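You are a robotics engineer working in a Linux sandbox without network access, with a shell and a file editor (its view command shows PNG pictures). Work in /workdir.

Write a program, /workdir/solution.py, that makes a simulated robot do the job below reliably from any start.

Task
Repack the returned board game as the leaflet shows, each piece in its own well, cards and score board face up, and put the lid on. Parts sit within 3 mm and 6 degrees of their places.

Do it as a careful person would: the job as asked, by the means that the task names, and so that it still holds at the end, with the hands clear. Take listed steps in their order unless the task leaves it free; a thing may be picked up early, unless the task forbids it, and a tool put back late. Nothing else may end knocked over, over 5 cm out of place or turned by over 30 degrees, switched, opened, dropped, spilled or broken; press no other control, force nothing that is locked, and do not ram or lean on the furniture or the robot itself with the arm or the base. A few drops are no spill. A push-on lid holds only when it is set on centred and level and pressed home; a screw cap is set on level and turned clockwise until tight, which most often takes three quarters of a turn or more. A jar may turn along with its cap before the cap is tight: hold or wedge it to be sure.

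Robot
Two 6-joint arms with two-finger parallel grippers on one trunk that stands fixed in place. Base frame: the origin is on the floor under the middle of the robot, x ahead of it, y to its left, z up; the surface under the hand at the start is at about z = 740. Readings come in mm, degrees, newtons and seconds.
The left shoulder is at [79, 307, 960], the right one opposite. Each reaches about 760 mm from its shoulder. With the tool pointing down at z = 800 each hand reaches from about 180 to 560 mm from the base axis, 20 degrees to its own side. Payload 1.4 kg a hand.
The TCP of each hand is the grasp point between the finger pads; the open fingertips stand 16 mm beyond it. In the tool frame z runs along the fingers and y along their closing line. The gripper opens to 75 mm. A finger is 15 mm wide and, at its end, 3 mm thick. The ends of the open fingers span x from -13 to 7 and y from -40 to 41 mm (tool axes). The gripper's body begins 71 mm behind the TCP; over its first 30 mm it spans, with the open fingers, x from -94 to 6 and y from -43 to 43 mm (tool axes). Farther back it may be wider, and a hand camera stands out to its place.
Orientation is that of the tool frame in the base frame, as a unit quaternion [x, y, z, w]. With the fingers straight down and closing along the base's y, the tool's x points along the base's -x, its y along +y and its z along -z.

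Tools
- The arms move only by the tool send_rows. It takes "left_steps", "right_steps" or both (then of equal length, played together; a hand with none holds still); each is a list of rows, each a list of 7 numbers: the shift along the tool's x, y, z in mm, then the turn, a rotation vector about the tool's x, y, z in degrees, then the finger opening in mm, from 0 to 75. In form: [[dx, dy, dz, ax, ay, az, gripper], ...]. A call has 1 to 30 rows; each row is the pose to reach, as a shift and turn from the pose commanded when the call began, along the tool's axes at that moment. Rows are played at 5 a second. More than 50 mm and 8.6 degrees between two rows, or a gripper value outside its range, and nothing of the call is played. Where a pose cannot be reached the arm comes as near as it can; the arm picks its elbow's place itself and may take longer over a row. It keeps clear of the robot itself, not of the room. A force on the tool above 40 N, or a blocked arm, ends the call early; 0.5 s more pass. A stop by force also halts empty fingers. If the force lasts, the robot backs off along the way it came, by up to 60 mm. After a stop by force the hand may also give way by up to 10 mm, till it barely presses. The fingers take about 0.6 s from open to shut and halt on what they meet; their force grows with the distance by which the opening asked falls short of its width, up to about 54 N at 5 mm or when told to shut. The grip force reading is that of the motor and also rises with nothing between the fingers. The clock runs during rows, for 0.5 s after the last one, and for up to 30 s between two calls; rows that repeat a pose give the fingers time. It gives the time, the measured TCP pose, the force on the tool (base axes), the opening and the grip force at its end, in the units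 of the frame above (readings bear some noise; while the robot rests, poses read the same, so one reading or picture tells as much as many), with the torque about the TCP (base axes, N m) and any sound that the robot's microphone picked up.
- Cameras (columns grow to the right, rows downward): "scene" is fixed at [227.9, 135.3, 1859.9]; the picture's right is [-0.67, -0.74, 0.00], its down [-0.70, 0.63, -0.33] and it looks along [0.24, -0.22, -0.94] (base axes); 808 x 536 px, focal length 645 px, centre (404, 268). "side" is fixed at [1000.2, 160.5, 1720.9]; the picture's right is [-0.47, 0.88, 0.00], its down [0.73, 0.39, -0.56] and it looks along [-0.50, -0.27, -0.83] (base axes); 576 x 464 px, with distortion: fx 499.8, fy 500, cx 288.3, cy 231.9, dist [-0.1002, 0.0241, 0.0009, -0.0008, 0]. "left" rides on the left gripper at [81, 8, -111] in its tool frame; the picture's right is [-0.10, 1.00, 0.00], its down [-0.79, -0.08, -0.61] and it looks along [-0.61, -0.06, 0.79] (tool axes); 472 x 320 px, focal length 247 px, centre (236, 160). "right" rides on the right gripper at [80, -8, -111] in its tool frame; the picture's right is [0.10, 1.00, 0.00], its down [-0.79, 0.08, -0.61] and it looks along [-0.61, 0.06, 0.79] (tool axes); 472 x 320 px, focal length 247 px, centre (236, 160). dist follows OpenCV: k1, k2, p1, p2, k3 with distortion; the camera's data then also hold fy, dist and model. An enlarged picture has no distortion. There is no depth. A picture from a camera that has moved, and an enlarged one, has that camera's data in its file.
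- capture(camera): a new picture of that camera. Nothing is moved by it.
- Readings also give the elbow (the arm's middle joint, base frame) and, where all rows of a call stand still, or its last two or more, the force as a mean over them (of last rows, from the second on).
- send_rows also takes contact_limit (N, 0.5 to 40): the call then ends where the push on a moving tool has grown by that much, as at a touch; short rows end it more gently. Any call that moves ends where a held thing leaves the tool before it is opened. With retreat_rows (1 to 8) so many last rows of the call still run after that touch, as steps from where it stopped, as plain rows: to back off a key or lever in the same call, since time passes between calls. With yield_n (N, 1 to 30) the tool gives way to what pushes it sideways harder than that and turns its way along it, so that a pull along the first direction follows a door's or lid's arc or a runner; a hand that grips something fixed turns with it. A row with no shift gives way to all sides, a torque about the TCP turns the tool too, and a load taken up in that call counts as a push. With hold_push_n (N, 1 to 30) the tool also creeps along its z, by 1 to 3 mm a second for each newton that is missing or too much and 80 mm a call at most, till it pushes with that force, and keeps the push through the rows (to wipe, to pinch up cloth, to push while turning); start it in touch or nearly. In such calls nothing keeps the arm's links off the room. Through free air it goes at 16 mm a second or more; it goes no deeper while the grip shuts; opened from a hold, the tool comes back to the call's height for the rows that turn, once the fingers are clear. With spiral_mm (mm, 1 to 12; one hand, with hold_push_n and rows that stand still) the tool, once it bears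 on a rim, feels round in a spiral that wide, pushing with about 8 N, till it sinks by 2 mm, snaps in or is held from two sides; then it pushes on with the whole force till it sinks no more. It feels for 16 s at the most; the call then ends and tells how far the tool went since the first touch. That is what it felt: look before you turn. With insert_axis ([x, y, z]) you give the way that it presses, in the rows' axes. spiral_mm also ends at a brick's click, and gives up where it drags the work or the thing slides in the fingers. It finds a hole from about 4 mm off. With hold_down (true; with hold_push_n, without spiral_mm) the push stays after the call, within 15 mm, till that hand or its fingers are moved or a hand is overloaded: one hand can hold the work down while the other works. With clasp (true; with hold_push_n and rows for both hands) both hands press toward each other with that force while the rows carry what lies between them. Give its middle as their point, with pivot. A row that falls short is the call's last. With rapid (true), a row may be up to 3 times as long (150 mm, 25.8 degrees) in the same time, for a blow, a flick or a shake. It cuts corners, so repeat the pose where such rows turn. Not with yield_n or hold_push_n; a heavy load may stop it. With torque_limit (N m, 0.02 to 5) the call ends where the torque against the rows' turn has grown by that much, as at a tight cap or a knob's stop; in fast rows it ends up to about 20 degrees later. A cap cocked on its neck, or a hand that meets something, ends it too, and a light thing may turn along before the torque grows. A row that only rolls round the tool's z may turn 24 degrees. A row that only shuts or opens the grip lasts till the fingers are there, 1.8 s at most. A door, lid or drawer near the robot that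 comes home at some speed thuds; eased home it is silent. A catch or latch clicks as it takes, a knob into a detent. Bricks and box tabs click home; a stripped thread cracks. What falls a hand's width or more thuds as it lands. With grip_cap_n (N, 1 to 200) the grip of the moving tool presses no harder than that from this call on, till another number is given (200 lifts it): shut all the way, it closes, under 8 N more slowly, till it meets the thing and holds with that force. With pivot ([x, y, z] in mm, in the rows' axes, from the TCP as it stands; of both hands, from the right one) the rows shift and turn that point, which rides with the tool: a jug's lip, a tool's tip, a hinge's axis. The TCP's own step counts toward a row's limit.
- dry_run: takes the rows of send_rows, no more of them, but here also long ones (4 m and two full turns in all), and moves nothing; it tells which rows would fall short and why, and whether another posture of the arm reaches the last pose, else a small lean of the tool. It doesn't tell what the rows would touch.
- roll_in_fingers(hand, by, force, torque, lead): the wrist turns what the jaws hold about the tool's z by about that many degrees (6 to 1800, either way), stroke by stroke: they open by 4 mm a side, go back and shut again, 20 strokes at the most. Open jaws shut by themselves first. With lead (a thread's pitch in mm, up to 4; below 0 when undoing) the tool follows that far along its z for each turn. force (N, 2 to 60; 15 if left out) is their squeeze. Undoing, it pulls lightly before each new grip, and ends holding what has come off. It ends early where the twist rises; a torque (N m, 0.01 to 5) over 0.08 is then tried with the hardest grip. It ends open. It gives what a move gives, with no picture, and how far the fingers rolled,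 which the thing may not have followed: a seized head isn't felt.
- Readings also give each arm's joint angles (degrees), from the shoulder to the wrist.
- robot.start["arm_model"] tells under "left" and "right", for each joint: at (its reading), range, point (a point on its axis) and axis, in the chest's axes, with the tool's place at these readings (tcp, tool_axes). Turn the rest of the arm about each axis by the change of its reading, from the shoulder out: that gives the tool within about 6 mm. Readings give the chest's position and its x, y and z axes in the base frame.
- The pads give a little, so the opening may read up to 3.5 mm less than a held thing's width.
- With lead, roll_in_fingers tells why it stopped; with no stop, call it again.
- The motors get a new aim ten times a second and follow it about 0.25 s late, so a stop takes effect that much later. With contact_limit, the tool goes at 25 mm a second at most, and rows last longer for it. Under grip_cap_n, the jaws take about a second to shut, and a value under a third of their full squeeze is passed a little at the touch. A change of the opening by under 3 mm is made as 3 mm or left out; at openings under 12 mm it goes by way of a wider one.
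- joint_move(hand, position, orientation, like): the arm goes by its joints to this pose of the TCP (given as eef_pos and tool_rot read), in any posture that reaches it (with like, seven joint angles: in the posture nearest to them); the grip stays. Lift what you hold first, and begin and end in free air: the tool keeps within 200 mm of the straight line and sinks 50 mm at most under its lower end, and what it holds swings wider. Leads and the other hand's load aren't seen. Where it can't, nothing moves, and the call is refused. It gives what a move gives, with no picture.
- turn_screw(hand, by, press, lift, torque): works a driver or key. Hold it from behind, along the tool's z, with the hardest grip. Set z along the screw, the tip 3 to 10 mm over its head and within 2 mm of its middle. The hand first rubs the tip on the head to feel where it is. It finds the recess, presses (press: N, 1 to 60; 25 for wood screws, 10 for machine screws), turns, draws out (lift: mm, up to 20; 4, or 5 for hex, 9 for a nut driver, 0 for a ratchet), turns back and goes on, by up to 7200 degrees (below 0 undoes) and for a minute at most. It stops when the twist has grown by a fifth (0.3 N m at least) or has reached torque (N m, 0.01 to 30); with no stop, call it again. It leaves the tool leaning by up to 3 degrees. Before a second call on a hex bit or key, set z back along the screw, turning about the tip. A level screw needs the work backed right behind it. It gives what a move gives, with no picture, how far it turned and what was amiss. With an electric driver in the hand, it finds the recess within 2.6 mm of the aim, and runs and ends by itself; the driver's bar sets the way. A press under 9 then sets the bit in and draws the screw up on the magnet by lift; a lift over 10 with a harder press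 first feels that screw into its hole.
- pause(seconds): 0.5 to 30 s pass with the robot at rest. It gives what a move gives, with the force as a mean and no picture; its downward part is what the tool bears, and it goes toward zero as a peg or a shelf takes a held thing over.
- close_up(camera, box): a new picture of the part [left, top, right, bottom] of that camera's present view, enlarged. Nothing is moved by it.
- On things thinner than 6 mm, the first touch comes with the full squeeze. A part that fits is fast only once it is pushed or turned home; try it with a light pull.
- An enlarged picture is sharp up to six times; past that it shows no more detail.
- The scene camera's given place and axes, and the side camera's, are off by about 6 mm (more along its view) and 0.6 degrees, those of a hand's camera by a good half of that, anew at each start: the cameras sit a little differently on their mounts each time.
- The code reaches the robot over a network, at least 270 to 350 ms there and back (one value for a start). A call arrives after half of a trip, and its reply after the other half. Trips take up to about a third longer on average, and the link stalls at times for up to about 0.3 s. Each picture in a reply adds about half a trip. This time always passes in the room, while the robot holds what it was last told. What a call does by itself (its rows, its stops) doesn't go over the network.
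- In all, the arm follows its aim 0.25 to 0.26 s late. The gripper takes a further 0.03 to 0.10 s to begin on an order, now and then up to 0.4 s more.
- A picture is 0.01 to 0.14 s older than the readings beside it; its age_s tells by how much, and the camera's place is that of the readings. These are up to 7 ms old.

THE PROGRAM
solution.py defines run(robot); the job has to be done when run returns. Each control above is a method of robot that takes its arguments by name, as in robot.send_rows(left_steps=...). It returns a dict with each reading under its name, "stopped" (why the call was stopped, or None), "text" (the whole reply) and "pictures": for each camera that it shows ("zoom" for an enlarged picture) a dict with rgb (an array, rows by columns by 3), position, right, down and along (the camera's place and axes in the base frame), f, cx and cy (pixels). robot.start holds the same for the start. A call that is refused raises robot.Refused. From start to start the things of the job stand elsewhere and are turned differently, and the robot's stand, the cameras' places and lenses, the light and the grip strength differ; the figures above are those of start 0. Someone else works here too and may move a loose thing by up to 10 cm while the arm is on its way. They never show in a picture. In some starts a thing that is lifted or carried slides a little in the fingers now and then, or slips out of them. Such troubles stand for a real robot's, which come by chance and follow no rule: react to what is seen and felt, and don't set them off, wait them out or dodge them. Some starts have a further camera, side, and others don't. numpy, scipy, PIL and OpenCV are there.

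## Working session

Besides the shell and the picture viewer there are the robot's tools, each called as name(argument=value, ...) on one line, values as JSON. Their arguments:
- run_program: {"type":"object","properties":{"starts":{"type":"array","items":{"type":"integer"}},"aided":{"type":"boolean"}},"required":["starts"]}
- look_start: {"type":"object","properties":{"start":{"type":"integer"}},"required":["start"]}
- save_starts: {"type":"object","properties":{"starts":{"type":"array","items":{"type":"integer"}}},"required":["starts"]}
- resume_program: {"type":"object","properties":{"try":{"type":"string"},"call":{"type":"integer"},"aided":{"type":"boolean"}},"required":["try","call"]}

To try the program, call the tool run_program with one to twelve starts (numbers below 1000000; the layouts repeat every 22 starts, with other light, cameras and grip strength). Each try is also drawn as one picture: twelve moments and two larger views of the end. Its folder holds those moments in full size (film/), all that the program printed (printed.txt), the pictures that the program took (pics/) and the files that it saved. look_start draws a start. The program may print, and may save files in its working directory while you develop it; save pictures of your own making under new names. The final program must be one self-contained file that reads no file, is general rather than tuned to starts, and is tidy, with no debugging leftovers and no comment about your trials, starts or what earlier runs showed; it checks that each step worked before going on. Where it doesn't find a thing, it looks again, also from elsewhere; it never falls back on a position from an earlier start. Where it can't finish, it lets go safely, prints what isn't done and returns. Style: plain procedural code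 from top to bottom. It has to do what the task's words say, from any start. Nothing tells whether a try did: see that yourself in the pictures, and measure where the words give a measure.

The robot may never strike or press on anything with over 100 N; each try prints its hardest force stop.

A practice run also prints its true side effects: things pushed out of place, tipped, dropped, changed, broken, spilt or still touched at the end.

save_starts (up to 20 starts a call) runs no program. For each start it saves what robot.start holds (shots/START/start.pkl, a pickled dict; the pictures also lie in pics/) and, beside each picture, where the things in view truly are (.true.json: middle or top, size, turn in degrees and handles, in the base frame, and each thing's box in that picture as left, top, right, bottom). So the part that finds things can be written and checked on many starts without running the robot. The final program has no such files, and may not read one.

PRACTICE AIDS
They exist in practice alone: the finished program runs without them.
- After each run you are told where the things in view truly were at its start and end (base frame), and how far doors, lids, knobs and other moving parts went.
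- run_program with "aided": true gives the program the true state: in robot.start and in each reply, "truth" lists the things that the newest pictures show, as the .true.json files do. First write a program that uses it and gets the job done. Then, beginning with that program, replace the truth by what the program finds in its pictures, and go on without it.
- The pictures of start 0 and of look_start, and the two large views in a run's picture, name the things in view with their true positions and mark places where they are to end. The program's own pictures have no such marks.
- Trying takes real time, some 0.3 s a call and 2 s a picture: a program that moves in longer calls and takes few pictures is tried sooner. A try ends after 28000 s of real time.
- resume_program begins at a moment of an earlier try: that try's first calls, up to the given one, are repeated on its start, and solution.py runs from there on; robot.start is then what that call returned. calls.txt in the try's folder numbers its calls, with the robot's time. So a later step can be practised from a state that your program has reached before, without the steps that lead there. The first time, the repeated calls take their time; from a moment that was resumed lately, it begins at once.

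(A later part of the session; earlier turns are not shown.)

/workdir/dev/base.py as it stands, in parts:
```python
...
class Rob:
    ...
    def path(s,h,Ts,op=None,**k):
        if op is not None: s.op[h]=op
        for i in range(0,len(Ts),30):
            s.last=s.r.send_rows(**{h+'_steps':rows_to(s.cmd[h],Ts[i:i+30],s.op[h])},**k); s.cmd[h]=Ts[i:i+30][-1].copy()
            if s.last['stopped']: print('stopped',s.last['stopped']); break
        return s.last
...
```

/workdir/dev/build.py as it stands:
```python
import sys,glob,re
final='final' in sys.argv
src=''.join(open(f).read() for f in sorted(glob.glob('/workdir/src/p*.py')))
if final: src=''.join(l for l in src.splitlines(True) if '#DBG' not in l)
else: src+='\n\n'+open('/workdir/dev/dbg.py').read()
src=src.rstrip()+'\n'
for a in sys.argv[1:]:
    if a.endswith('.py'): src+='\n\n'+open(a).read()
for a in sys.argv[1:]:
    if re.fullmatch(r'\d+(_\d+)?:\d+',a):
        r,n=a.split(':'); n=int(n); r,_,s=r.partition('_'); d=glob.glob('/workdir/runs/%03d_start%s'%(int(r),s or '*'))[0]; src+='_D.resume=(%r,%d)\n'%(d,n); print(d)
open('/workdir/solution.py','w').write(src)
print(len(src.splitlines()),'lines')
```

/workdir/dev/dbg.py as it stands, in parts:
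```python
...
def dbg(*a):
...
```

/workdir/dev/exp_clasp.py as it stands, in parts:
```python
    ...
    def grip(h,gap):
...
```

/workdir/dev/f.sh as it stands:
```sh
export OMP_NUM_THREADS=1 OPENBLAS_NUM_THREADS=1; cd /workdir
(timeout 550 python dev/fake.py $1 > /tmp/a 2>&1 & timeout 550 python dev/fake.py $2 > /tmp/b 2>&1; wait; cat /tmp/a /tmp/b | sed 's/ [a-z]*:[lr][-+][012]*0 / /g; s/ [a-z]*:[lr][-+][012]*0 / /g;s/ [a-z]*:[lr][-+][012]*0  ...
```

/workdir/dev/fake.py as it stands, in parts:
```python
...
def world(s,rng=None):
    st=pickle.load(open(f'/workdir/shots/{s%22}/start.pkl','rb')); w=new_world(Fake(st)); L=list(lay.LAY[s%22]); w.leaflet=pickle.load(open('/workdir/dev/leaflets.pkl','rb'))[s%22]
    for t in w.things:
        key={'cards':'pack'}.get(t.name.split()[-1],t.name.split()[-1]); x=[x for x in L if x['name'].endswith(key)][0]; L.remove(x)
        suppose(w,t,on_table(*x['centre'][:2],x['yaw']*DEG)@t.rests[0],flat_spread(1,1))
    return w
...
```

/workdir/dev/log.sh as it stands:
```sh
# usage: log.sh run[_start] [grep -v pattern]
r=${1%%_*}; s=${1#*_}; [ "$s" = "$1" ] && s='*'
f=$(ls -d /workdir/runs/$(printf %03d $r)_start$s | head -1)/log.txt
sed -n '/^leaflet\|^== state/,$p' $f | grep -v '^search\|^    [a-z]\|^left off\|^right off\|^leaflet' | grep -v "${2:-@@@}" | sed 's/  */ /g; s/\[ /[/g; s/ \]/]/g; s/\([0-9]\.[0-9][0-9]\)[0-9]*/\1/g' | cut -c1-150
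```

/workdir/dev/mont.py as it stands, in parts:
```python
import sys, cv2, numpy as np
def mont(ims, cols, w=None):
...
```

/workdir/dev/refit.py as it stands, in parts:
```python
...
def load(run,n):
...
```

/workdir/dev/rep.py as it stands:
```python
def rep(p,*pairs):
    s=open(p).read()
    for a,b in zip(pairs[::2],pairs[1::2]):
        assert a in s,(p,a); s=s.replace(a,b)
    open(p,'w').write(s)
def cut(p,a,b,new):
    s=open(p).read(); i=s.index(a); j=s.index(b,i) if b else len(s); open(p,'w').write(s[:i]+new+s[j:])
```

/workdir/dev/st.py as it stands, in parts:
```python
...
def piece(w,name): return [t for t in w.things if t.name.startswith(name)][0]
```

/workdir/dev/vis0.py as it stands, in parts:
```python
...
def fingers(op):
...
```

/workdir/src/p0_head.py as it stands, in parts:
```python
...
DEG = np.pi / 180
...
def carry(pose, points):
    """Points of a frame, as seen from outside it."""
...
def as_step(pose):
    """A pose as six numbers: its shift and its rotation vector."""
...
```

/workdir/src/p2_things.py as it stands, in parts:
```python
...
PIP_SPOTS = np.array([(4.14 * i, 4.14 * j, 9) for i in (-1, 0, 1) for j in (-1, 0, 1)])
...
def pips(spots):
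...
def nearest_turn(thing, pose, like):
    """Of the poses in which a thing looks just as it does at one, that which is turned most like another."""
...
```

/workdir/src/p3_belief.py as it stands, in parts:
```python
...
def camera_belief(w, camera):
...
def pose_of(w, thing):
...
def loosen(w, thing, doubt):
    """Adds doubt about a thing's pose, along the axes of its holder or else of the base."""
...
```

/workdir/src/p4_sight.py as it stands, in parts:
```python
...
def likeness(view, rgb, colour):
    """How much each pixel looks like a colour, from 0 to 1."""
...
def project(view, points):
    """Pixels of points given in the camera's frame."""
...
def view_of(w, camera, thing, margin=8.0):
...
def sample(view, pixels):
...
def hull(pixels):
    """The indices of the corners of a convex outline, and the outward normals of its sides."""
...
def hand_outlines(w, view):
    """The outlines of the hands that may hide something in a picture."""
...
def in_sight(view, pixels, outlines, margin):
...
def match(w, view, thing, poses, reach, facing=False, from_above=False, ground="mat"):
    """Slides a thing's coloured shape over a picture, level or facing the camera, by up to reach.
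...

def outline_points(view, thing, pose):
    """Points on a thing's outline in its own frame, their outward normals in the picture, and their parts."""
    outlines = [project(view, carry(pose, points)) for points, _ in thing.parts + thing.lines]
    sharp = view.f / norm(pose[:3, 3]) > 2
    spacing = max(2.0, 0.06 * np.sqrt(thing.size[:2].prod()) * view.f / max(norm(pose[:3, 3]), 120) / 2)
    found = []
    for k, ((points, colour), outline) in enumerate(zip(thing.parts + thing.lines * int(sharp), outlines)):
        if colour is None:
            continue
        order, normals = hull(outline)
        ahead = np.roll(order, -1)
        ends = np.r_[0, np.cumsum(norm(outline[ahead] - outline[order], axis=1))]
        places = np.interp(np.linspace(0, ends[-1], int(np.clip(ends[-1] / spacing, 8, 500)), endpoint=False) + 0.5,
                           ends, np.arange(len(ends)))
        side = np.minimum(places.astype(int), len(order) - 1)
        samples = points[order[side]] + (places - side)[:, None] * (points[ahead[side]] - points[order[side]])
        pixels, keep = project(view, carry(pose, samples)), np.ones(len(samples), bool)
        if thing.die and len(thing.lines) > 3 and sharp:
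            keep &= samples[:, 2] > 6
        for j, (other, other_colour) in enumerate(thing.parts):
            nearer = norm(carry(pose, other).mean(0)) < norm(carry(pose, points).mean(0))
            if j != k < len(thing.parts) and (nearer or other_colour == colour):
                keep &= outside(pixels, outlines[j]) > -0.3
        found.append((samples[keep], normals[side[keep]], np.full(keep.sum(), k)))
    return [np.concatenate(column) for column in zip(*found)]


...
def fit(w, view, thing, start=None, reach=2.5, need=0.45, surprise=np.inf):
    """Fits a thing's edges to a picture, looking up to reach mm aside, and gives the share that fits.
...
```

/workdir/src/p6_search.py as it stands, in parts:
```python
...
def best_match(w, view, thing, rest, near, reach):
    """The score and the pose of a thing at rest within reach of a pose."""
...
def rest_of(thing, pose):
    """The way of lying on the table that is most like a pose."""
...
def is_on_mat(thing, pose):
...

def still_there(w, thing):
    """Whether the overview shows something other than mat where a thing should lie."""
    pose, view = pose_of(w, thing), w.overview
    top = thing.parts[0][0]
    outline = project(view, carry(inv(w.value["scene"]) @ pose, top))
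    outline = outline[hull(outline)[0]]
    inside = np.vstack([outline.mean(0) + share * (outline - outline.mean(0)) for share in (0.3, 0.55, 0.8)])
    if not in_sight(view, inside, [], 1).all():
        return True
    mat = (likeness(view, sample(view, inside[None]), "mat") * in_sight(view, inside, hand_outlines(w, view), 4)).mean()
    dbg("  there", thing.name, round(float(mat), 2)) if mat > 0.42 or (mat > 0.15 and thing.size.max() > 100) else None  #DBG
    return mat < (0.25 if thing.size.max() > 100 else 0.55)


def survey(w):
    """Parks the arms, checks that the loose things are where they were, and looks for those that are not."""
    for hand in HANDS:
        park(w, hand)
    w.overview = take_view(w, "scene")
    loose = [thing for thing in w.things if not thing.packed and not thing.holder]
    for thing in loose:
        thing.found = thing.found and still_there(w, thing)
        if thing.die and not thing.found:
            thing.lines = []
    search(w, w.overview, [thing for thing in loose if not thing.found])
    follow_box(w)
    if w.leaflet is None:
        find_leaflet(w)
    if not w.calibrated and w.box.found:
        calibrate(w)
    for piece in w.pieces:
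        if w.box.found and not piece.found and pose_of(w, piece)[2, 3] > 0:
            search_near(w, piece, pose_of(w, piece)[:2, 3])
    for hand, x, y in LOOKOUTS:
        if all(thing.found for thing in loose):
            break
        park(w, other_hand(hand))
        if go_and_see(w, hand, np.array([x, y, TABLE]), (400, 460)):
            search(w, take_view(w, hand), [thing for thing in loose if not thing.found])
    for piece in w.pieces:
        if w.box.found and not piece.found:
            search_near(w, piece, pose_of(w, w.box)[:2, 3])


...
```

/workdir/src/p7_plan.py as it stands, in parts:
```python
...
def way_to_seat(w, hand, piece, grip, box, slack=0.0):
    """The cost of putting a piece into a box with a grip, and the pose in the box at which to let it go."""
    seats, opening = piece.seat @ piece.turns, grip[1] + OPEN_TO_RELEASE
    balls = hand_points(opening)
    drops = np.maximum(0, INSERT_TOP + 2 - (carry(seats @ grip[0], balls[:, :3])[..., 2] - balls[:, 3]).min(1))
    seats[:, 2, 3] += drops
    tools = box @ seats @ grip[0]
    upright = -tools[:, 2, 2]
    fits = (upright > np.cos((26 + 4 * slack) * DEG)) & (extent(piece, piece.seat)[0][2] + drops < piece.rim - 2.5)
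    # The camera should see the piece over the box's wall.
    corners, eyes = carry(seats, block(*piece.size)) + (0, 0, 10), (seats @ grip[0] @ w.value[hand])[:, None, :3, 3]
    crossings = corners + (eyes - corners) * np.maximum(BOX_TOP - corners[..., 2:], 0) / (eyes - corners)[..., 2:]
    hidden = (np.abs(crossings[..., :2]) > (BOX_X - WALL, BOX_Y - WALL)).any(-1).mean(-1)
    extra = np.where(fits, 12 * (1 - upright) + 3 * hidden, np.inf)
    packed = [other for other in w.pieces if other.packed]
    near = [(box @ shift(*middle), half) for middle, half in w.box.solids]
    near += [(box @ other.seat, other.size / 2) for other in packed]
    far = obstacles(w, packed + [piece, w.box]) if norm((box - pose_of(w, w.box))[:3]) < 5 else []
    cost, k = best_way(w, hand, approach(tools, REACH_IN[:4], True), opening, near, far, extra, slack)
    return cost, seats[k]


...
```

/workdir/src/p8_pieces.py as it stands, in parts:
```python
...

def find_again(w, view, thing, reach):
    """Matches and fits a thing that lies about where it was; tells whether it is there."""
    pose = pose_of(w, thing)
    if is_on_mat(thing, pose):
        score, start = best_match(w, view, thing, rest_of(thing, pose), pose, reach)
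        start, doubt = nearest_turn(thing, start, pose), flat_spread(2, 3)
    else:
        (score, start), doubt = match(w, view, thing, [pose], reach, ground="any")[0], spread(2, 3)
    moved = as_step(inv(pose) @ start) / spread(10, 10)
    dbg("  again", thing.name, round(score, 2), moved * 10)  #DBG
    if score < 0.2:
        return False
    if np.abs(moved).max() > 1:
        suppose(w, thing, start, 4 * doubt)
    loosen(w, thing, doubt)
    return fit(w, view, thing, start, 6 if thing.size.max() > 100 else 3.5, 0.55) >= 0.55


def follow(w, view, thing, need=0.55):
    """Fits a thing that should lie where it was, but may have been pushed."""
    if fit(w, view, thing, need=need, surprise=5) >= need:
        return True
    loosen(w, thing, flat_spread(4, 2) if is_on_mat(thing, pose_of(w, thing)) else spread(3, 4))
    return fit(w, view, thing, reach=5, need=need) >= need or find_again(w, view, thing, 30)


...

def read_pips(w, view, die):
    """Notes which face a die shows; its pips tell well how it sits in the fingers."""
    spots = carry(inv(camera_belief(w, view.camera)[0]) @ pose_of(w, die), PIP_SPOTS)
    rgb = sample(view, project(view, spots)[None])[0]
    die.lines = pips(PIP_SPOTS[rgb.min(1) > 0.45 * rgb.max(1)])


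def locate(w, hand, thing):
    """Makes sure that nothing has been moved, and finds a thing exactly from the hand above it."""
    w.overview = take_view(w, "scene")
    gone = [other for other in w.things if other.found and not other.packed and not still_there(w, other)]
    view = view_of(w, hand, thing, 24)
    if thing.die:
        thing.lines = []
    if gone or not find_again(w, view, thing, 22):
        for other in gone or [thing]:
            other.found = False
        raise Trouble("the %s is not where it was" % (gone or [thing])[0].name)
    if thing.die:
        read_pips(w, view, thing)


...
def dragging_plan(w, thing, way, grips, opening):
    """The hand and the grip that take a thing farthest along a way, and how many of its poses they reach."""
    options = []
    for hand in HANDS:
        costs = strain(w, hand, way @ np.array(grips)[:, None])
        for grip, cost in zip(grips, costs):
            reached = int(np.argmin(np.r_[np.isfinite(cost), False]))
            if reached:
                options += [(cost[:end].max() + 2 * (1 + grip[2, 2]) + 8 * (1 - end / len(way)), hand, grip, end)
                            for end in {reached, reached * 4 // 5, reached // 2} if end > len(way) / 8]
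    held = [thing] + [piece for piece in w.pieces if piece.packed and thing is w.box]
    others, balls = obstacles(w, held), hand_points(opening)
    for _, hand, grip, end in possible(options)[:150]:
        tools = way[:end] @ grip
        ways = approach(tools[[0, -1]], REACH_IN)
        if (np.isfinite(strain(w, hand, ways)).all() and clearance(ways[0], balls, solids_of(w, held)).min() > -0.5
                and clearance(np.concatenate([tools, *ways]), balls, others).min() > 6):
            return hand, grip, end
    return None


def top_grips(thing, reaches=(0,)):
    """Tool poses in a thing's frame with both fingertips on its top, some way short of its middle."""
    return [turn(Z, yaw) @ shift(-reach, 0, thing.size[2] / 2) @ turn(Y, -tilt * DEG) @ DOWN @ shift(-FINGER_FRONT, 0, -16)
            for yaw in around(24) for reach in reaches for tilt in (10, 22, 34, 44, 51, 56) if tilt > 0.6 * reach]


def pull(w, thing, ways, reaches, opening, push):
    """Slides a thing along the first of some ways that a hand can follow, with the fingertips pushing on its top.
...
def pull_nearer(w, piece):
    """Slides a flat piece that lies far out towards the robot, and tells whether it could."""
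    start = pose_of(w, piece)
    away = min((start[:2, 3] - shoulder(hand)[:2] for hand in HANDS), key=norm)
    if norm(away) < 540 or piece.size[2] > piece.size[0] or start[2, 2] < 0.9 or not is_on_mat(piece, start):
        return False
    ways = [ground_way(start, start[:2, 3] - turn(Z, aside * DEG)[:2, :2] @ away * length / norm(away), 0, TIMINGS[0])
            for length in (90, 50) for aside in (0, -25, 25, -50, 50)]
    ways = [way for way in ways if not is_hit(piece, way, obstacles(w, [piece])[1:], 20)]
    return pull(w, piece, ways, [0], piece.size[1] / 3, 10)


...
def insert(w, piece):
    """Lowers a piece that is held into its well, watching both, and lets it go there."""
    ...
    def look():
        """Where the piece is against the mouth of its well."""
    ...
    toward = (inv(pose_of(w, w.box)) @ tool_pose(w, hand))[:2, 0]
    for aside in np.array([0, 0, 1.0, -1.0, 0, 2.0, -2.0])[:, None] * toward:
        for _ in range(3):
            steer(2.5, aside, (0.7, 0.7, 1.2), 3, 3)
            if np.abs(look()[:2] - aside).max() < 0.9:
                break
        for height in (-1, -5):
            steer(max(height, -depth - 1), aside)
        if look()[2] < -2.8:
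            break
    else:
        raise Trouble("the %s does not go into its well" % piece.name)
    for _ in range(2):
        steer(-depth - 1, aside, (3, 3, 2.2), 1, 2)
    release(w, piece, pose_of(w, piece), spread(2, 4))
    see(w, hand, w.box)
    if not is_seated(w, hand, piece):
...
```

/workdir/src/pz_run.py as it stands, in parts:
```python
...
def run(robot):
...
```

```bash
cd /workdir && python - <<'E'
import sys,pickle,numpy as np; sys.path.insert(0,'dev')
from rep import *
rep('src/p8_pieces.py','(10, 22, 34, 44, 51, 56) if','(10, 22, 34, 44, 51, 56, 61) if','pull(w, piece, ways, [0], piece.size[1] / 3, 10)','pull(w, piece, ways, (0, piece.size[1] / 2 - 7), piece.size[1] / 3, 10)',
'''options += [(cost[:end].max() + 2 * (1 + grip[2, 2]) + 8 * (1 - end / len(way)), hand, grip, end)''','''options += [(cost[:end].max() + 2 * (1 + grip[2, 2]) + 8 * (1 - end / len(way)), hand, grip, end)''')
L=pickle.load(open('dev/leaflets.pkl','rb')); P=np.eye(4); P[:3,3]=886,-135,890; L[4]=(P,np.array([150.,223,150])); pickle.dump(L,open('dev/leaflets.pkl','wb'))
E
python dev/build.py; sh dev/f.sh "13 " "4"
```

```text
2394 lines
13 16s [310.   0.] DRAGr50 PULLl50 [683. 267.] tub:l+42> tim:l-45>^ fir:r+42> sec:r+54> gre:l+32> PULLr50 [ 490. -100.] LID 0.5 [12, 0]
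4 30s [310. -40.] tub:l+0> DRAGr50 tim:l+54>^ fir:r+42> sec:l+49> sco:r+0> PULLr50 [ 490. -100.] LID 0.5 [12, 0]
```

run_program(starts=[4,13,16,10])

```text
start 4: the program ran to its end; ended at 1140 s after 709 calls; force stops 0; side effects: none; picture: runs/032_start4/film.png
truly, at the start (base frame, mm): blue game box middle [462.0, -142.0, 764.0], turned -175.0 degrees; game pawn middle [605.0, 222.0, 756.0], turned -88.0 degrees; game pawn middle [470.0, 172.0, 756.0], turned 140.0 degrees; game pawn middle [552.0, 95.0, 756.0], turned 69.0 degrees; game pawn middle [525.0, 182.0, 756.0], turned 174.0 degrees; game die middle [679.0, -136.0, 749.0], turned -84.0 degrees; game die middle [629.0, -34.0, 749.0], turned 159.0 degrees; sand timer middle [428.0, 38.0, 775.0], turned 66.0 degrees; token tub middle [291.0, -64.0, 753.0], turned 128.0 degrees; card pack middle [514.0, 288.0, 749.0], turned 63.0 degrees; card pack middle [335.0, 261.0, 749.0], turned -159.0 degrees; score board middle [392.0, -364.0, 746.0], turned -50.0 degrees; picture lid middle [594.0, -375.0, 756.0], turned -80.0 degrees
truly, at the end (base frame, mm): blue game box middle [320.0, -44.0, 764.0], turned -89.0 degrees; game pawn middle [276.0, 40.0, 761.0], turned 137.0 degrees; game pawn middle [276.0, 9.0, 761.0], turned 66.0 degrees; game pawn middle [276.0, -21.0, 761.0], turned 25.0 degrees; game pawn middle [277.0, -53.0, 761.0], turned -141.0 degrees; game die middle [270.0, -128.0, 762.0], turned 1.0 degrees; game die middle [270.0, -91.0, 762.0], turned -179.0 degrees; sand timer middle [304.0, -106.0, 761.0], turned -178.0 degrees; token tub middle [352.0, -121.0, 759.0], turned 114.0 degrees; card pack middle [350.0, 21.0, 763.0], turned -89.0 degrees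; card pack middle [351.0, -57.0, 763.0], turned -89.0 degrees; score board middle [351.0, -45.0, 778.0], turned -89.0 degrees; picture lid middle [321.0, -45.0, 774.0], turned -89.0 degrees
Trouble: the timer is not held so that it can go into its well.
Trouble: the timer is not held so that it can go into its well.
Trouble: the first die is not where it was.
Trouble: the first die is not where it was.
The game is packed and its lid is on.

start 13: the program ran to its end; ended at 386 s after 188 calls; force stops 0; side effects: none; picture: runs/032_start13/film.png
truly, at the start (base frame, mm): blue game box middle [462.0, -28.0, 764.0], turned 171.0 degrees; game pawn middle [633.0, 381.0, 756.0], turned -45.0 degrees; game pawn middle [542.0, 225.0, 756.0], turned -154.0 degrees; game pawn middle [425.0, 259.0, 756.0], turned -142.0 degrees; game pawn middle [406.0, 158.0, 756.0], turned 103.0 degrees; game die middle [640.0, -109.0, 749.0], turned -4.0 degrees; game die middle [682.0, -57.0, 749.0], turned 174.0 degrees; sand timer middle [361.0, 328.0, 775.0], turned -15.0 degrees; token tub middle [773.0, 262.0, 753.0], turned -39.0 degrees; card pack middle [273.0, 272.0, 749.0], turned 94.0 degrees; card pack middle [502.0, 112.0, 749.0], turned -9.0 degrees; score board middle [349.0, -289.0, 746.0], turned -64.0 degrees; picture lid middle [587.0, -359.0, 756.0], turned -83.0 degrees
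truly, at the end (base frame, mm): blue game box middle [315.0, 2.0, 764.0], turned -92.0 degrees; game pawn middle [633.0, 381.0, 756.0], turned -45.0 degrees; game pawn middle [542.0, 225.0, 756.0], turned -154.0 degrees; game pawn middle [425.0, 259.0, 756.0], turned -142.0 degrees; game pawn middle [406.0, 158.0, 756.0], turned 103.0 degrees; game die middle [640.0, -109.0, 749.0], turned -4.0 degrees; game die middle [682.0, -57.0, 749.0], turned 174.0 degrees; sand timer middle [361.0, 328.0, 775.0], turned -15.0 degrees; token tub middle [773.0, 262.0, 753.0], turned -39.0 degrees; card pack middle [349.0, 65.0, 763.0], turned 88.0 degrees; card pack middle [346.0, -13.0, 763.0], turned -92.0 degrees; score board middle [349.0, -289.0, 746.0], turned -64.0 degrees; picture lid middle [587.0, -359.0, 756.0], turned -83.0 degrees
Trouble: the score board is not where it was.
Trouble: the score board is not where it was.
Trouble: the score board is not where it was.
Trouble: the score board is not where it was.
Trouble: the score board is not where it was.
Trouble: the score board is not where it was.
Trouble: the tub is not where it was.
Not done: tub, timer, first die, second die, green pawn, red pawn, blue pawn, yellow pawn, score board, lid.

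start 16: the program ran to its end; ended at 244 s after 114 calls; force stops 0; side effects: none; picture: runs/032_start16/film.png
truly, at the start (base frame, mm): blue game box middle [450.0, -35.0, 764.0], turned -144.0 degrees; game pawn middle [664.0, 83.0, 756.0], turned 70.0 degrees; game pawn middle [414.0, -206.0, 756.0], turned 125.0 degrees; game pawn middle [262.0, 66.0, 756.0], turned -75.0 degrees; game pawn middle [483.0, 129.0, 756.0], turned -15.0 degrees; game die middle [641.0, -65.0, 749.0], turned 82.0 degrees; game die middle [753.0, 172.0, 749.0], turned 48.0 degrees; sand timer middle [640.0, 377.0, 775.0], turned -121.0 degrees; token tub middle [411.0, 186.0, 753.0], turned -132.0 degrees; card pack middle [477.0, 348.0, 749.0], turned 139.0 degrees; card pack middle [572.0, 203.0, 749.0], turned -31.0 degrees; score board middle [429.0, -398.0, 746.0], turned 92.0 degrees; picture lid middle [575.0, -357.0, 756.0], turned -102.0 degrees
truly, at the end (base frame, mm): blue game box middle [450.0, -35.0, 764.0], turned -144.0 degrees; game pawn middle [664.0, 83.0, 756.0], turned 70.0 degrees; game pawn middle [414.0, -206.0, 756.0], turned 125.0 degrees; game pawn middle [262.0, 66.0, 756.0], turned -75.0 degrees; game pawn middle [483.0, 129.0, 756.0], turned -15.0 degrees; game die middle [641.0, -65.0, 749.0], turned 82.0 degrees; game die middle [753.0, 172.0, 749.0], turned 48.0 degrees; sand timer middle [640.0, 377.0, 775.0], turned -121.0 degrees; token tub middle [411.0, 186.0, 753.0], turned -132.0 degrees; card pack middle [477.0, 348.0, 749.0], turned 139.0 degrees; card pack middle [572.0, 203.0, 749.0], turned -31.0 degrees; score board middle [429.0, -398.0, 746.0], turned 92.0 degrees; picture lid middle [575.0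, -357.0, 756.0], turned -102.0 degrees
Trouble: the timer is not where it was.
Trouble: the timer is not where it was.
Trouble: the timer is not where it was.
Trouble: the timer is not where it was.
Trouble: the timer is not where it was.
Trouble: the timer is not where it was.
Trouble: the timer is not where it was.
Not done: orange cards, purple cards, tub, timer, first die, second die, green pawn, red pawn, blue pawn, yellow pawn, score board, lid.

start 10: the program ran to its end; ended at 279 s after 133 calls; force stops 0; side effects: none; picture: runs/032_start10/film.png
truly, at the start (base frame, mm): blue game box middle [470.0, -142.0, 764.0], turned 42.0 degrees; game pawn middle [437.0, 148.0, 756.0], turned 125.0 degrees; game pawn middle [253.0, 137.0, 756.0], turned 3.0 degrees; game pawn middle [513.0, 27.0, 756.0], turned 54.0 degrees; game pawn middle [376.0, 306.0, 756.0], turned -91.0 degrees; game die middle [440.0, 50.0, 749.0], turned 127.0 degrees; game die middle [464.0, 191.0, 749.0], turned 163.0 degrees; sand timer middle [647.0, 234.0, 775.0], turned -30.0 degrees; token tub middle [423.0, 359.0, 753.0], turned 83.0 degrees; card pack middle [664.0, -36.0, 749.0], turned -175.0 degrees; card pack middle [550.0, 179.0, 749.0], turned -80.0 degrees; score board middle [441.0, -396.0, 746.0], turned -76.0 degrees; picture lid middle [704.0, -444.0, 756.0], turned 15.0 degrees
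truly, at the end (base frame, mm): blue game box middle [317.0, -1.0, 764.0], turned 90.0 degrees; game pawn middle [437.0, 148.0, 756.0], turned 125.0 degrees; game pawn middle [253.0, 137.0, 756.0], turned 3.0 degrees; game pawn middle [513.0, 27.0, 756.0], turned 54.0 degrees; game pawn middle [376.0, 306.0, 756.0], turned -91.0 degrees; game die middle [440.0, 50.0, 749.0], turned 127.0 degrees; game die middle [464.0, 191.0, 749.0], turned 163.0 degrees; sand timer middle [647.0, 234.0, 775.0], turned -30.0 degrees; token tub middle [423.0, 359.0, 753.0], turned 83.0 degrees; card pack middle [664.0, -36.0, 749.0], turned -175.0 degrees; card pack middle [550.0, 179.0, 749.0], turned -80.0 degrees; score board middle [441.0, -396.0, 746.0], turned -76.0 degrees; picture lid middle [704.0, -444.0, 756.0], turned 15.0 degrees
Trouble: the orange cards is not where it was.
Trouble: the orange cards is not where it was.
Trouble: the orange cards is not where it was.
Trouble: the orange cards is not where it was.
Trouble: the orange cards is not where it was.
Trouble: the orange cards is not where it was.
Trouble: the orange cards is not where it was.
Not done: orange cards, purple cards, tub, timer, first die, second die, green pawn, red pawn, blue pawn, yellow pawn, score board, lid.
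```

```bash
cd /workdir; for s in 13 16 10; do echo == $s; sh dev/log.sh 32_$s ' width\| touch\|slide?' | grep -B5 -A3 -m2 '^TROUBLE' | head -22; done; sh dev/log.sh 32_13 | tail -12; sh dev/log.sh 32_4 | grep -B4 '^TROUBLE'
```

```text
== 13
== state 67
BOX 1.1 [310. 0.] [] t=125/60
DRAG right 50 [0. 74. 48.] 0.0 t=125/60
 there score board 0.3
TROUBLE the score board is not where it was t=136/63
 fit 42 scene score board f2850 n169 share 1.00 step [2.27 -1.67 1.23] [-0.29 -0.07 -0.11] chi 1.5 
== state 74
BOX 1.1 [310. 0.] [] t=143/71
DRAG right 50 [0. 74. 48.] 0.0 t=143/71
 there score board 0.3
TROUBLE the score board is not where it was t=155/74
 fit 43 scene score board f2847 n169 share 1.00 step [1.99 -2.99 -0.02] [-0.08 -0.05 -0.12] chi 0.6 
== state 81
BOX 1.1 [310. 0.] [] t=161/82
== 16
== state 65
BOX 2.5 [310. -80.] [] t=122/59
DRAG right 50 [109. -35. 48.] 0.0 t=122/60
 there timer 0.87
TROUBLE the timer is not where it was t=137/64
 fit 43 scene timer f3734 n174 share 0.84 step [-0.9 -0.01 0.79] [0.31 -0.08 0.03] chi 1.6 
== state 74
BOX 2.5 [310. -80.] [] t=142/71
DRAG right 50 [109. -35. 48.] 0.0 t=142/71
 there timer 0.82
TROUBLE the timer is not where it was t=153/74
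 fit 44 scene timer f3732 n174 share 0.83 step [-0.17 0.01 0.3] [0.18 -0.08 0.02] chi 1.2 
== state 81
BOX 2.5 [310. -80.] [] t=159/82
== 10
== state 73
PACK orange cards inf None None t=145/69
STAGE orange cards 2.1 right [410. -200. 749.] t=145/70
 again orange cards 0.5 [-10.93 5.48 0.01 0.05 -0.07 -78.92]
 fit 45 right orange cards f580 n254 share 0.37 step [4.88 2.31 -3.4] [-0.19 -0.84 -11.54] chi 3.3 REJECT
TROUBLE the orange cards is not where it was t=151/72
 fit 46 scene orange cards f4419 n254 share 0.97 step [0.86 0.38 -1.33] [0.04 0.37 -0.49] chi 1.9 
== state 81
PACK orange cards inf None None t=160/76
STAGE orange cards 2.2 right [410. -200. 749.] t=160/76
 again orange cards 0.5 [-10.93 5.48 0.01 0.03 -0.07 -84.22]
 fit 47 right orange cards f576 n256 share 0.38 step [-10. 2.7 5.95] [0.62 -2.3 -5.61] chi 4.9 REJECT
TROUBLE the orange cards is not where it was t=171/80
 fit 48 scene orange cards f4414 n254 share 0.99 step [0.09 0.22 -0.79] [0.04 0.21 -0.49] chi 1.3 
== state 90
PACK orange cards inf None None t=180/84
 fit 81 left box f498 n96 share 0.92 step [-0.12 0.41 0.24] [0.07 0.05 -0.] chi 0.8 
 look [-0.55 0.59 0.02] [0.35 0.05 -6.69] [-0.3 1. 2.2]
 fit 82 left box f247 n317 share 0.85 step [-0.71 0.64 -0.29] [0.11 0.1 -0.02] chi 0.9 
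 fit 83 left box f702 n101 share 0.87 step [-0.12 -0.12 0.22] [-0.03 0.02 0.01] chi 0.9 
 fit 84 left purple cards f702 n218 share 0.91 step [-0.16 -0.12 -0.04] [0.49 -0.06 0.27] chi 0.5 
SEAT purple cards True 0.91 [0.12 -0.16 -0.04] t=369/180
== state 181
PACK tub inf None None t=369/180
STAGE tub 4.1 left [450. 400. 753.] t=369/180
 there score board 0.19
 again tub 0.09 [-4.5 -7.5 -0.01 0.01 -0.05 -0.]
TROUBLE the tub is not where it was t=376/183
 width 20.9 21
 fit 112 left timer f501 n163 share 0.96 step [-0.86 -1.41 1.78] [-0.79 0.48 0.59] chi 1.2 
 slide? 0.95 0.96 [1.27 0.05 -2.03 -0.11 0.94 -0.55] 2.1
 fit 113 left timer f501 n163 share 0.95 step [-0.62 -1.04 1.29] [-0.56 0.35 0.61] chi 1.9 
TROUBLE the timer is not held so that it can go into its well t=396/197
--
 width 20.7 21
 fit 118 left timer f503 n163 share 0.82 step [0.81 0.1 2.32] [-0.01 0.96 -0.05] chi 0.9 
 slide? 0.82 0.82 [-1.23 0.07 -2.14 0.01 0.96 0.04] 2.3
 fit 119 left timer f503 n163 share 0.82 step [1. 0.09 2.1] [-0.01 0.86 -0.04] chi 2.2 
TROUBLE the timer is not held so that it can go into its well t=433/212
--
 fit 142 right first die f1338 n147 share 0.44 step [-1.77 0.92 -0.85] [0.03 0.3 0.07] chi 1.4 REJECT
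 fit 143 right first die f1338 n143 share 0.36 step [-1.79 1.15 -0.93] [-0.07 0.24 -1.24] chi 1.1 REJECT
 again first die 0.61 [3.22 2.06 0.03 0.01 -0.05 6.28]
 fit 144 right first die f1338 n147 share 0.39 step [-1.01 3.02 -0.99] [-0.21 0.31 -0.3] chi 1.3 REJECT
TROUBLE the first die is not where it was t=511/246
--
 fit 147 right first die f1336 n147 share 0.53 step [-1.35 1.78 -0.94] [-0.11 0.27 0.12] chi 1.6 REJECT
 fit 148 right first die f1336 n143 share 0.38 step [-1.82 0.52 -1.15] [-0.08 0.22 -0.77] chi 1.1 REJECT
 again first die 0.63 [1.55 2.21 0.03 0.01 -0.05 6.25]
 fit 149 right first die f1336 n147 share 0.39 step [-1.21 2.15 -1.18] [-0.18 0.3 -0.2] chi 1.3 REJECT
TROUBLE the first die is not where it was t=532/254
```

```bash
cd /workdir && ls runs/032_start13/pics | sed -n '60,64p;$p'; ls runs/032_start13/pics | tail -6; cat > dev/pic.py <<'E'
import sys,glob
def pic(run,call):
    r,_,s=run.partition('_'); d=glob.glob('/workdir/runs/%03d_start%s'%(int(r),s or '*'))[0]
    return sorted(glob.glob(d+'/pics/*.png')+glob.glob(d+'/pics/*.jpg'))
E
ls runs/032_start16/pics | tail -8; sed -n '66,70p' runs/032_start13/calls.txt
```

```text
042_left.png
049_right.json
049_right.png
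052_right.json
052_right.png
214_zoom.png
210_zoom.json
210_zoom.png
213_scene.json
213_scene.png
214_zoom.json
214_zoom.png
129_scene.json
129_scene.png
130_zoom.json
130_zoom.png
132_scene.json
132_scene.png
133_zoom.json
133_zoom.png
66 126.5 s joint_move
67 126.9 s close_up
68 136.4 s send_rows
69 136.8 s capture
70 137.5 s close_up
```

```bash
cd /workdir && ls runs/032_start13/pics/*.png | tail -12 | xargs -n1 basename | tr '\n' ' '; python dev/mont.py v/a.png 3 600 runs/032_start13/pics/069_scene.png runs/032_start16/pics/129_scene.png runs/032_start10/dbg/0045.jpg runs/032_start4/dbg/0141.jpg runs/032_start4/dbg/0142.jpg runs/032_start13/pics/183_zoom.png
```

```text
185_zoom.png 190_zoom.png 193_zoom.png 194_left.png 196_left.png 200_zoom.png 202_zoom.png 205_zoom.png 209_left.png 210_zoom.png 213_scene.png 214_zoom.png [ WARN:0@0.011] global loadsave.cpp:275 findDecoder imread_('runs/032_start13/pics/069_scene.png'): can't open/read file: check file path/integrity
Traceback (most recent call last):
  File "/workdir/dev/mont.py", line 12, in <module>
    cv2.imwrite(sys.argv[1],mont(sys.argv[4:],int(sys.argv[2]),int(sys.argv[3]) or None))
                            ~~~~^^^^^^^^^^^^^^^^^^^^^^^^^^^^^^^^^^^^^^^^^^^^^^^^^^^^^^^^
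  File "/workdir/dev/mont.py", line 4, in mont
    if w: ims=[cv2.resize(i,(w,int(i.shape[0]*w/i.shape[1])),interpolation=cv2.INTER_AREA if w<i.shape[1] else cv2.INTER_CUBIC) for i in ims]
                                   ^^^^^^^
AttributeError: 'NoneType' object has no attribute 'shape'
```

```bash
cd /workdir && ls runs/032_start13/pics/*.png | xargs -n1 basename | tr '\n' ' ' | cut -c300-1400
```

```text
ng 025_zoom.png 029_left.png 032_left.png 034_left.png 037_left.png 040_left.png 042_left.png 049_right.png 052_right.png 055_right.png 058_right.png 060_right.png 063_right.png 070_zoom.png 072_zoom.png 079_zoom.png 081_zoom.png 085_zoom.png 088_scene.png 089_zoom.png 092_scene.png 093_zoom.png 096_scene.png 097_zoom.png 100_scene.png 101_zoom.png 104_scene.png 105_zoom.png 108_scene.png 109_zoom.png 112_scene.png 113_zoom.png 116_scene.png 117_zoom.png 120_scene.png 121_zoom.png 124_scene.png 125_zoom.png 127_scene.png 128_zoom.png 131_scene.png 132_zoom.png 134_scene.png 135_zoom.png 138_right.png 146_scene.png 147_zoom.png 152_scene.png 153_zoom.png 155_zoom.png 157_zoom.png 161_zoom.png 164_zoom.png 165_zoom.png 167_left.png 169_zoom.png 172_zoom.png 175_zoom.png 176_zoom.png 180_scene.png 181_zoom.png 183_zoom.png 185_zoom.png 190_zoom.png 193_zoom.png 194_left.png 196_left.png 200_zoom.png 202_zoom.png 205_zoom.png 209_left.png 210_zoom.png 213_scene.png 214_zoom.png 
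```

```bash
cd /workdir && python dev/mont.py v/a.png 3 600 runs/032_start13/pics/092_scene.png runs/032_start16/pics/129_scene.png runs/032_start10/dbg/0045.jpg runs/032_start4/dbg/0141.jpg runs/032_start4/dbg/0142.jpg runs/032_start13/pics/214_zoom.png; ls runs/032_start16/pics/*scene.png | xargs -n1 basename | tr '\n' ' '
```

```text
000_scene.png 003_scene.png 087_scene.png 091_scene.png 095_scene.png 099_scene.png 103_scene.png 107_scene.png 111_scene.png 115_scene.png 118_scene.png 122_scene.png 125_scene.png 129_scene.png 132_scene.png 
```

View /workdir/v/a.png

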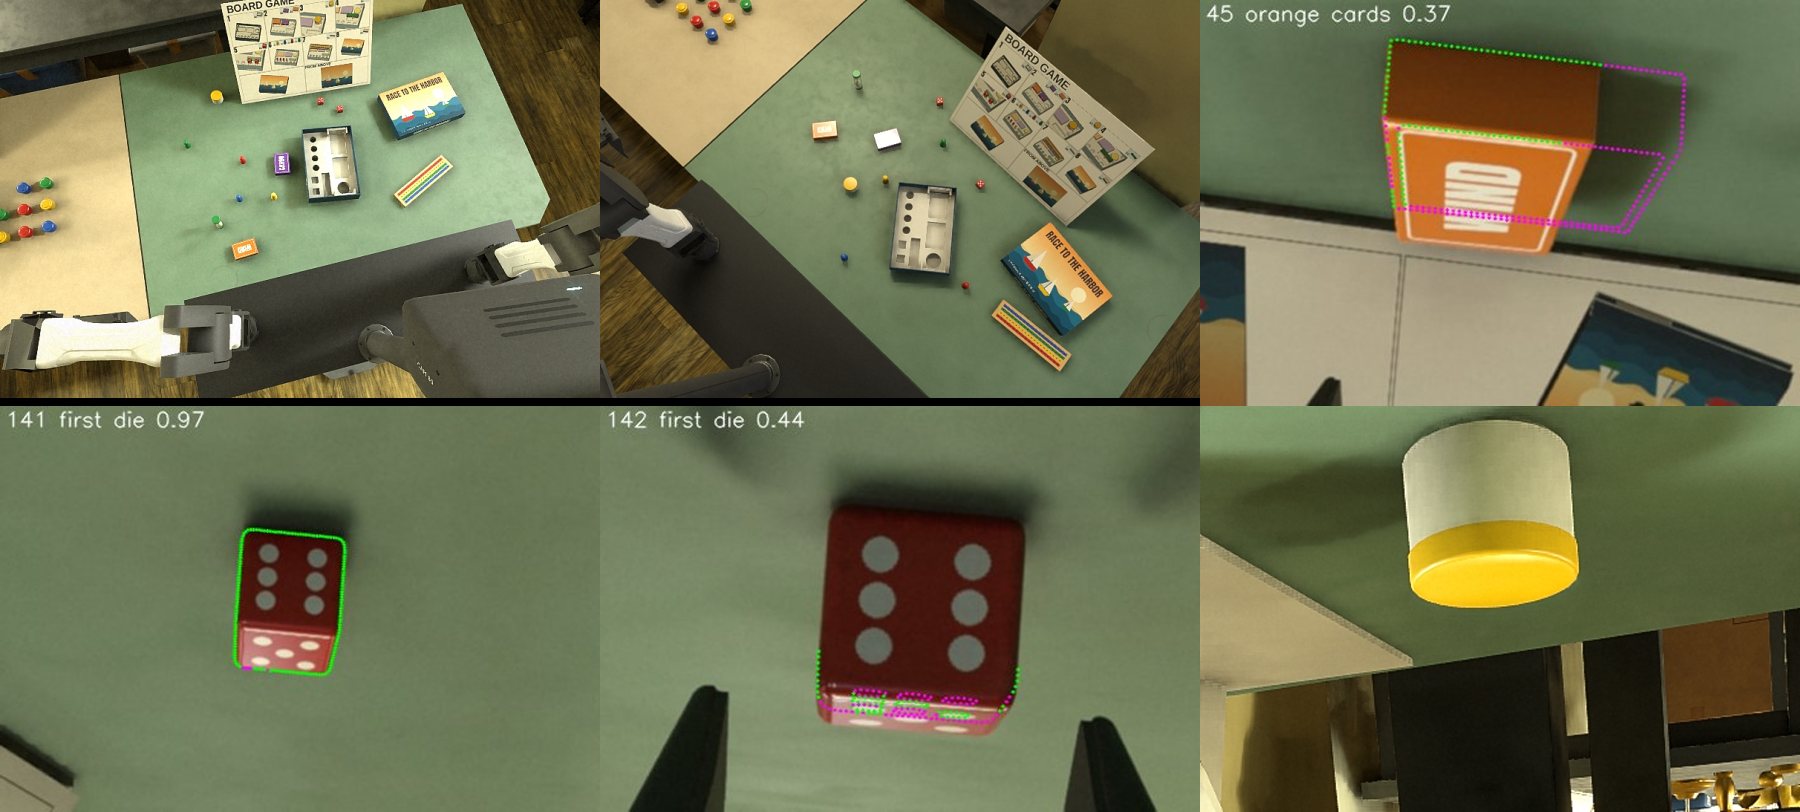

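```bash
cd /workdir && python - <<'E'
import sys; sys.path.insert(0,'dev')
from rep import *
cut('src/p8_pieces.py','def find_again(','def follow(','''def find_again(w, view, thing, reach):
    """Matches and fits a thing that lies within reach of where it was; tells whether it is there."""
    pose, cov = pose_of(w, thing), w.cov.copy()
    on_mat = is_on_mat(thing, pose)
    matches = match(w, view, thing, [pose], reach, facing=True, ground="any")[:1]
    if on_mat:
        matches.append(best_match(w, view, thing, rest_of(thing, pose), pose, reach))

    def fit_from(start, need=np.inf):
        moved = as_step(inv(pose) @ start)
        w.cov = cov.copy()
        loosen(w, thing, (flat_spread if on_mat else spread)(max(2, norm(moved[:3]) - 8), max(3, norm(moved[3:]) / DEG - 8)))
        return fit(w, view, thing, start, 6 if thing.size.max() > 100 else 3.5, need)

    starts = [nearest_turn(thing, start, pose) for score, start in matches if score > 0.2] + [pose]
    dbg("  again", thing.name, [round(m[0], 2) for m in matches], [round(float(fit_from(s)), 2) for s in starts])  #DBG
    return fit_from(max(starts, key=fit_from), 0.55) >= 0.55


''')
cut('src/p8_pieces.py','def read_pips(','def locate','''def read_pips(w, view, die):
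    """Notes which face a die shows, if that is plain; its pips tell well how it sits in the fingers."""
    pose = inv(camera_belief(w, view.camera)[0]) @ pose_of(w, die)
    spots = np.vstack([PIP_SPOTS, PIP_SPOTS[[0, 2, 6, 8]] * (0.5, 0.5, 1)])
    rgb = sample(view, project(view, carry(pose, spots))[None])[0] + 1
    paleness = rgb.min(1) / rgb.max(1)
    paleness = paleness[:9] - np.median(paleness[9:])
    shown = paleness > 0.55 * paleness.max()
    if shows_top(view, pose) and paleness.max() > 0.2 and shown.sum() <= 6 and (shown == shown[::-1]).all():
        die.lines = pips(PIP_SPOTS[shown])


''')
rep('src/p4_sight.py','''def outline_points(''','''def shows_top(view, pose):
    """Whether a picture shows the print on a thing's top clearly."""
    distance = norm(pose[:3, 3])
    return view.f > 2 * distance and -pose[:3, 2] @ pose[:3, 3] > 0.45 * distance


def outline_points(''','    sharp = view.f / norm(pose[:3, 3]) > 2\n','    sharp = shows_top(view, pose)\n',
'if thing.die and len(thing.lines) > 3 and sharp:','if thing.die and thing.holder and len(thing.lines) > 3 and sharp:')
cut('src/p6_search.py','def still_there(','def survey','''def still_there(w, thing):
    """Whether a thing lies where it did; a closer look decides where the overview shows the colour of the mat."""
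    pose, view = pose_of(w, thing), w.overview
    outline = project(view, carry(inv(w.value["scene"]) @ pose, thing.parts[0][0]))
    outline = outline[hull(outline)[0]]
    inside = np.vstack([outline.mean(0) + share * (outline - outline.mean(0)) for share in (0.3, 0.55, 0.8)])
    clear = in_sight(view, inside, hand_outlines(w, view), 4)
    mat = (likeness(view, sample(view, inside[None]), "mat") * clear).mean()
    dbg("  there", thing.name, round(float(mat), 2)) if mat > (0.25 if thing.size.max() > 100 else 0.45) else None  #DBG
    if mat < (0.25 if thing.size.max() > 100 else 0.45):
        return True
    return fit(w, view_of(w, "scene", thing, 20), thing, reach=5, need=0.5) >= 0.5


''')
rep('src/p7_plan.py','< piece.rim - 2.5)','< piece.rim - 2.5 + slack)')
rep('src/p8_pieces.py','if look()[2] < -2.8:','if look()[2] < max(-2.8, 1.2 - depth):')
E
python dev/build.py
```

```text
2406 lines
```

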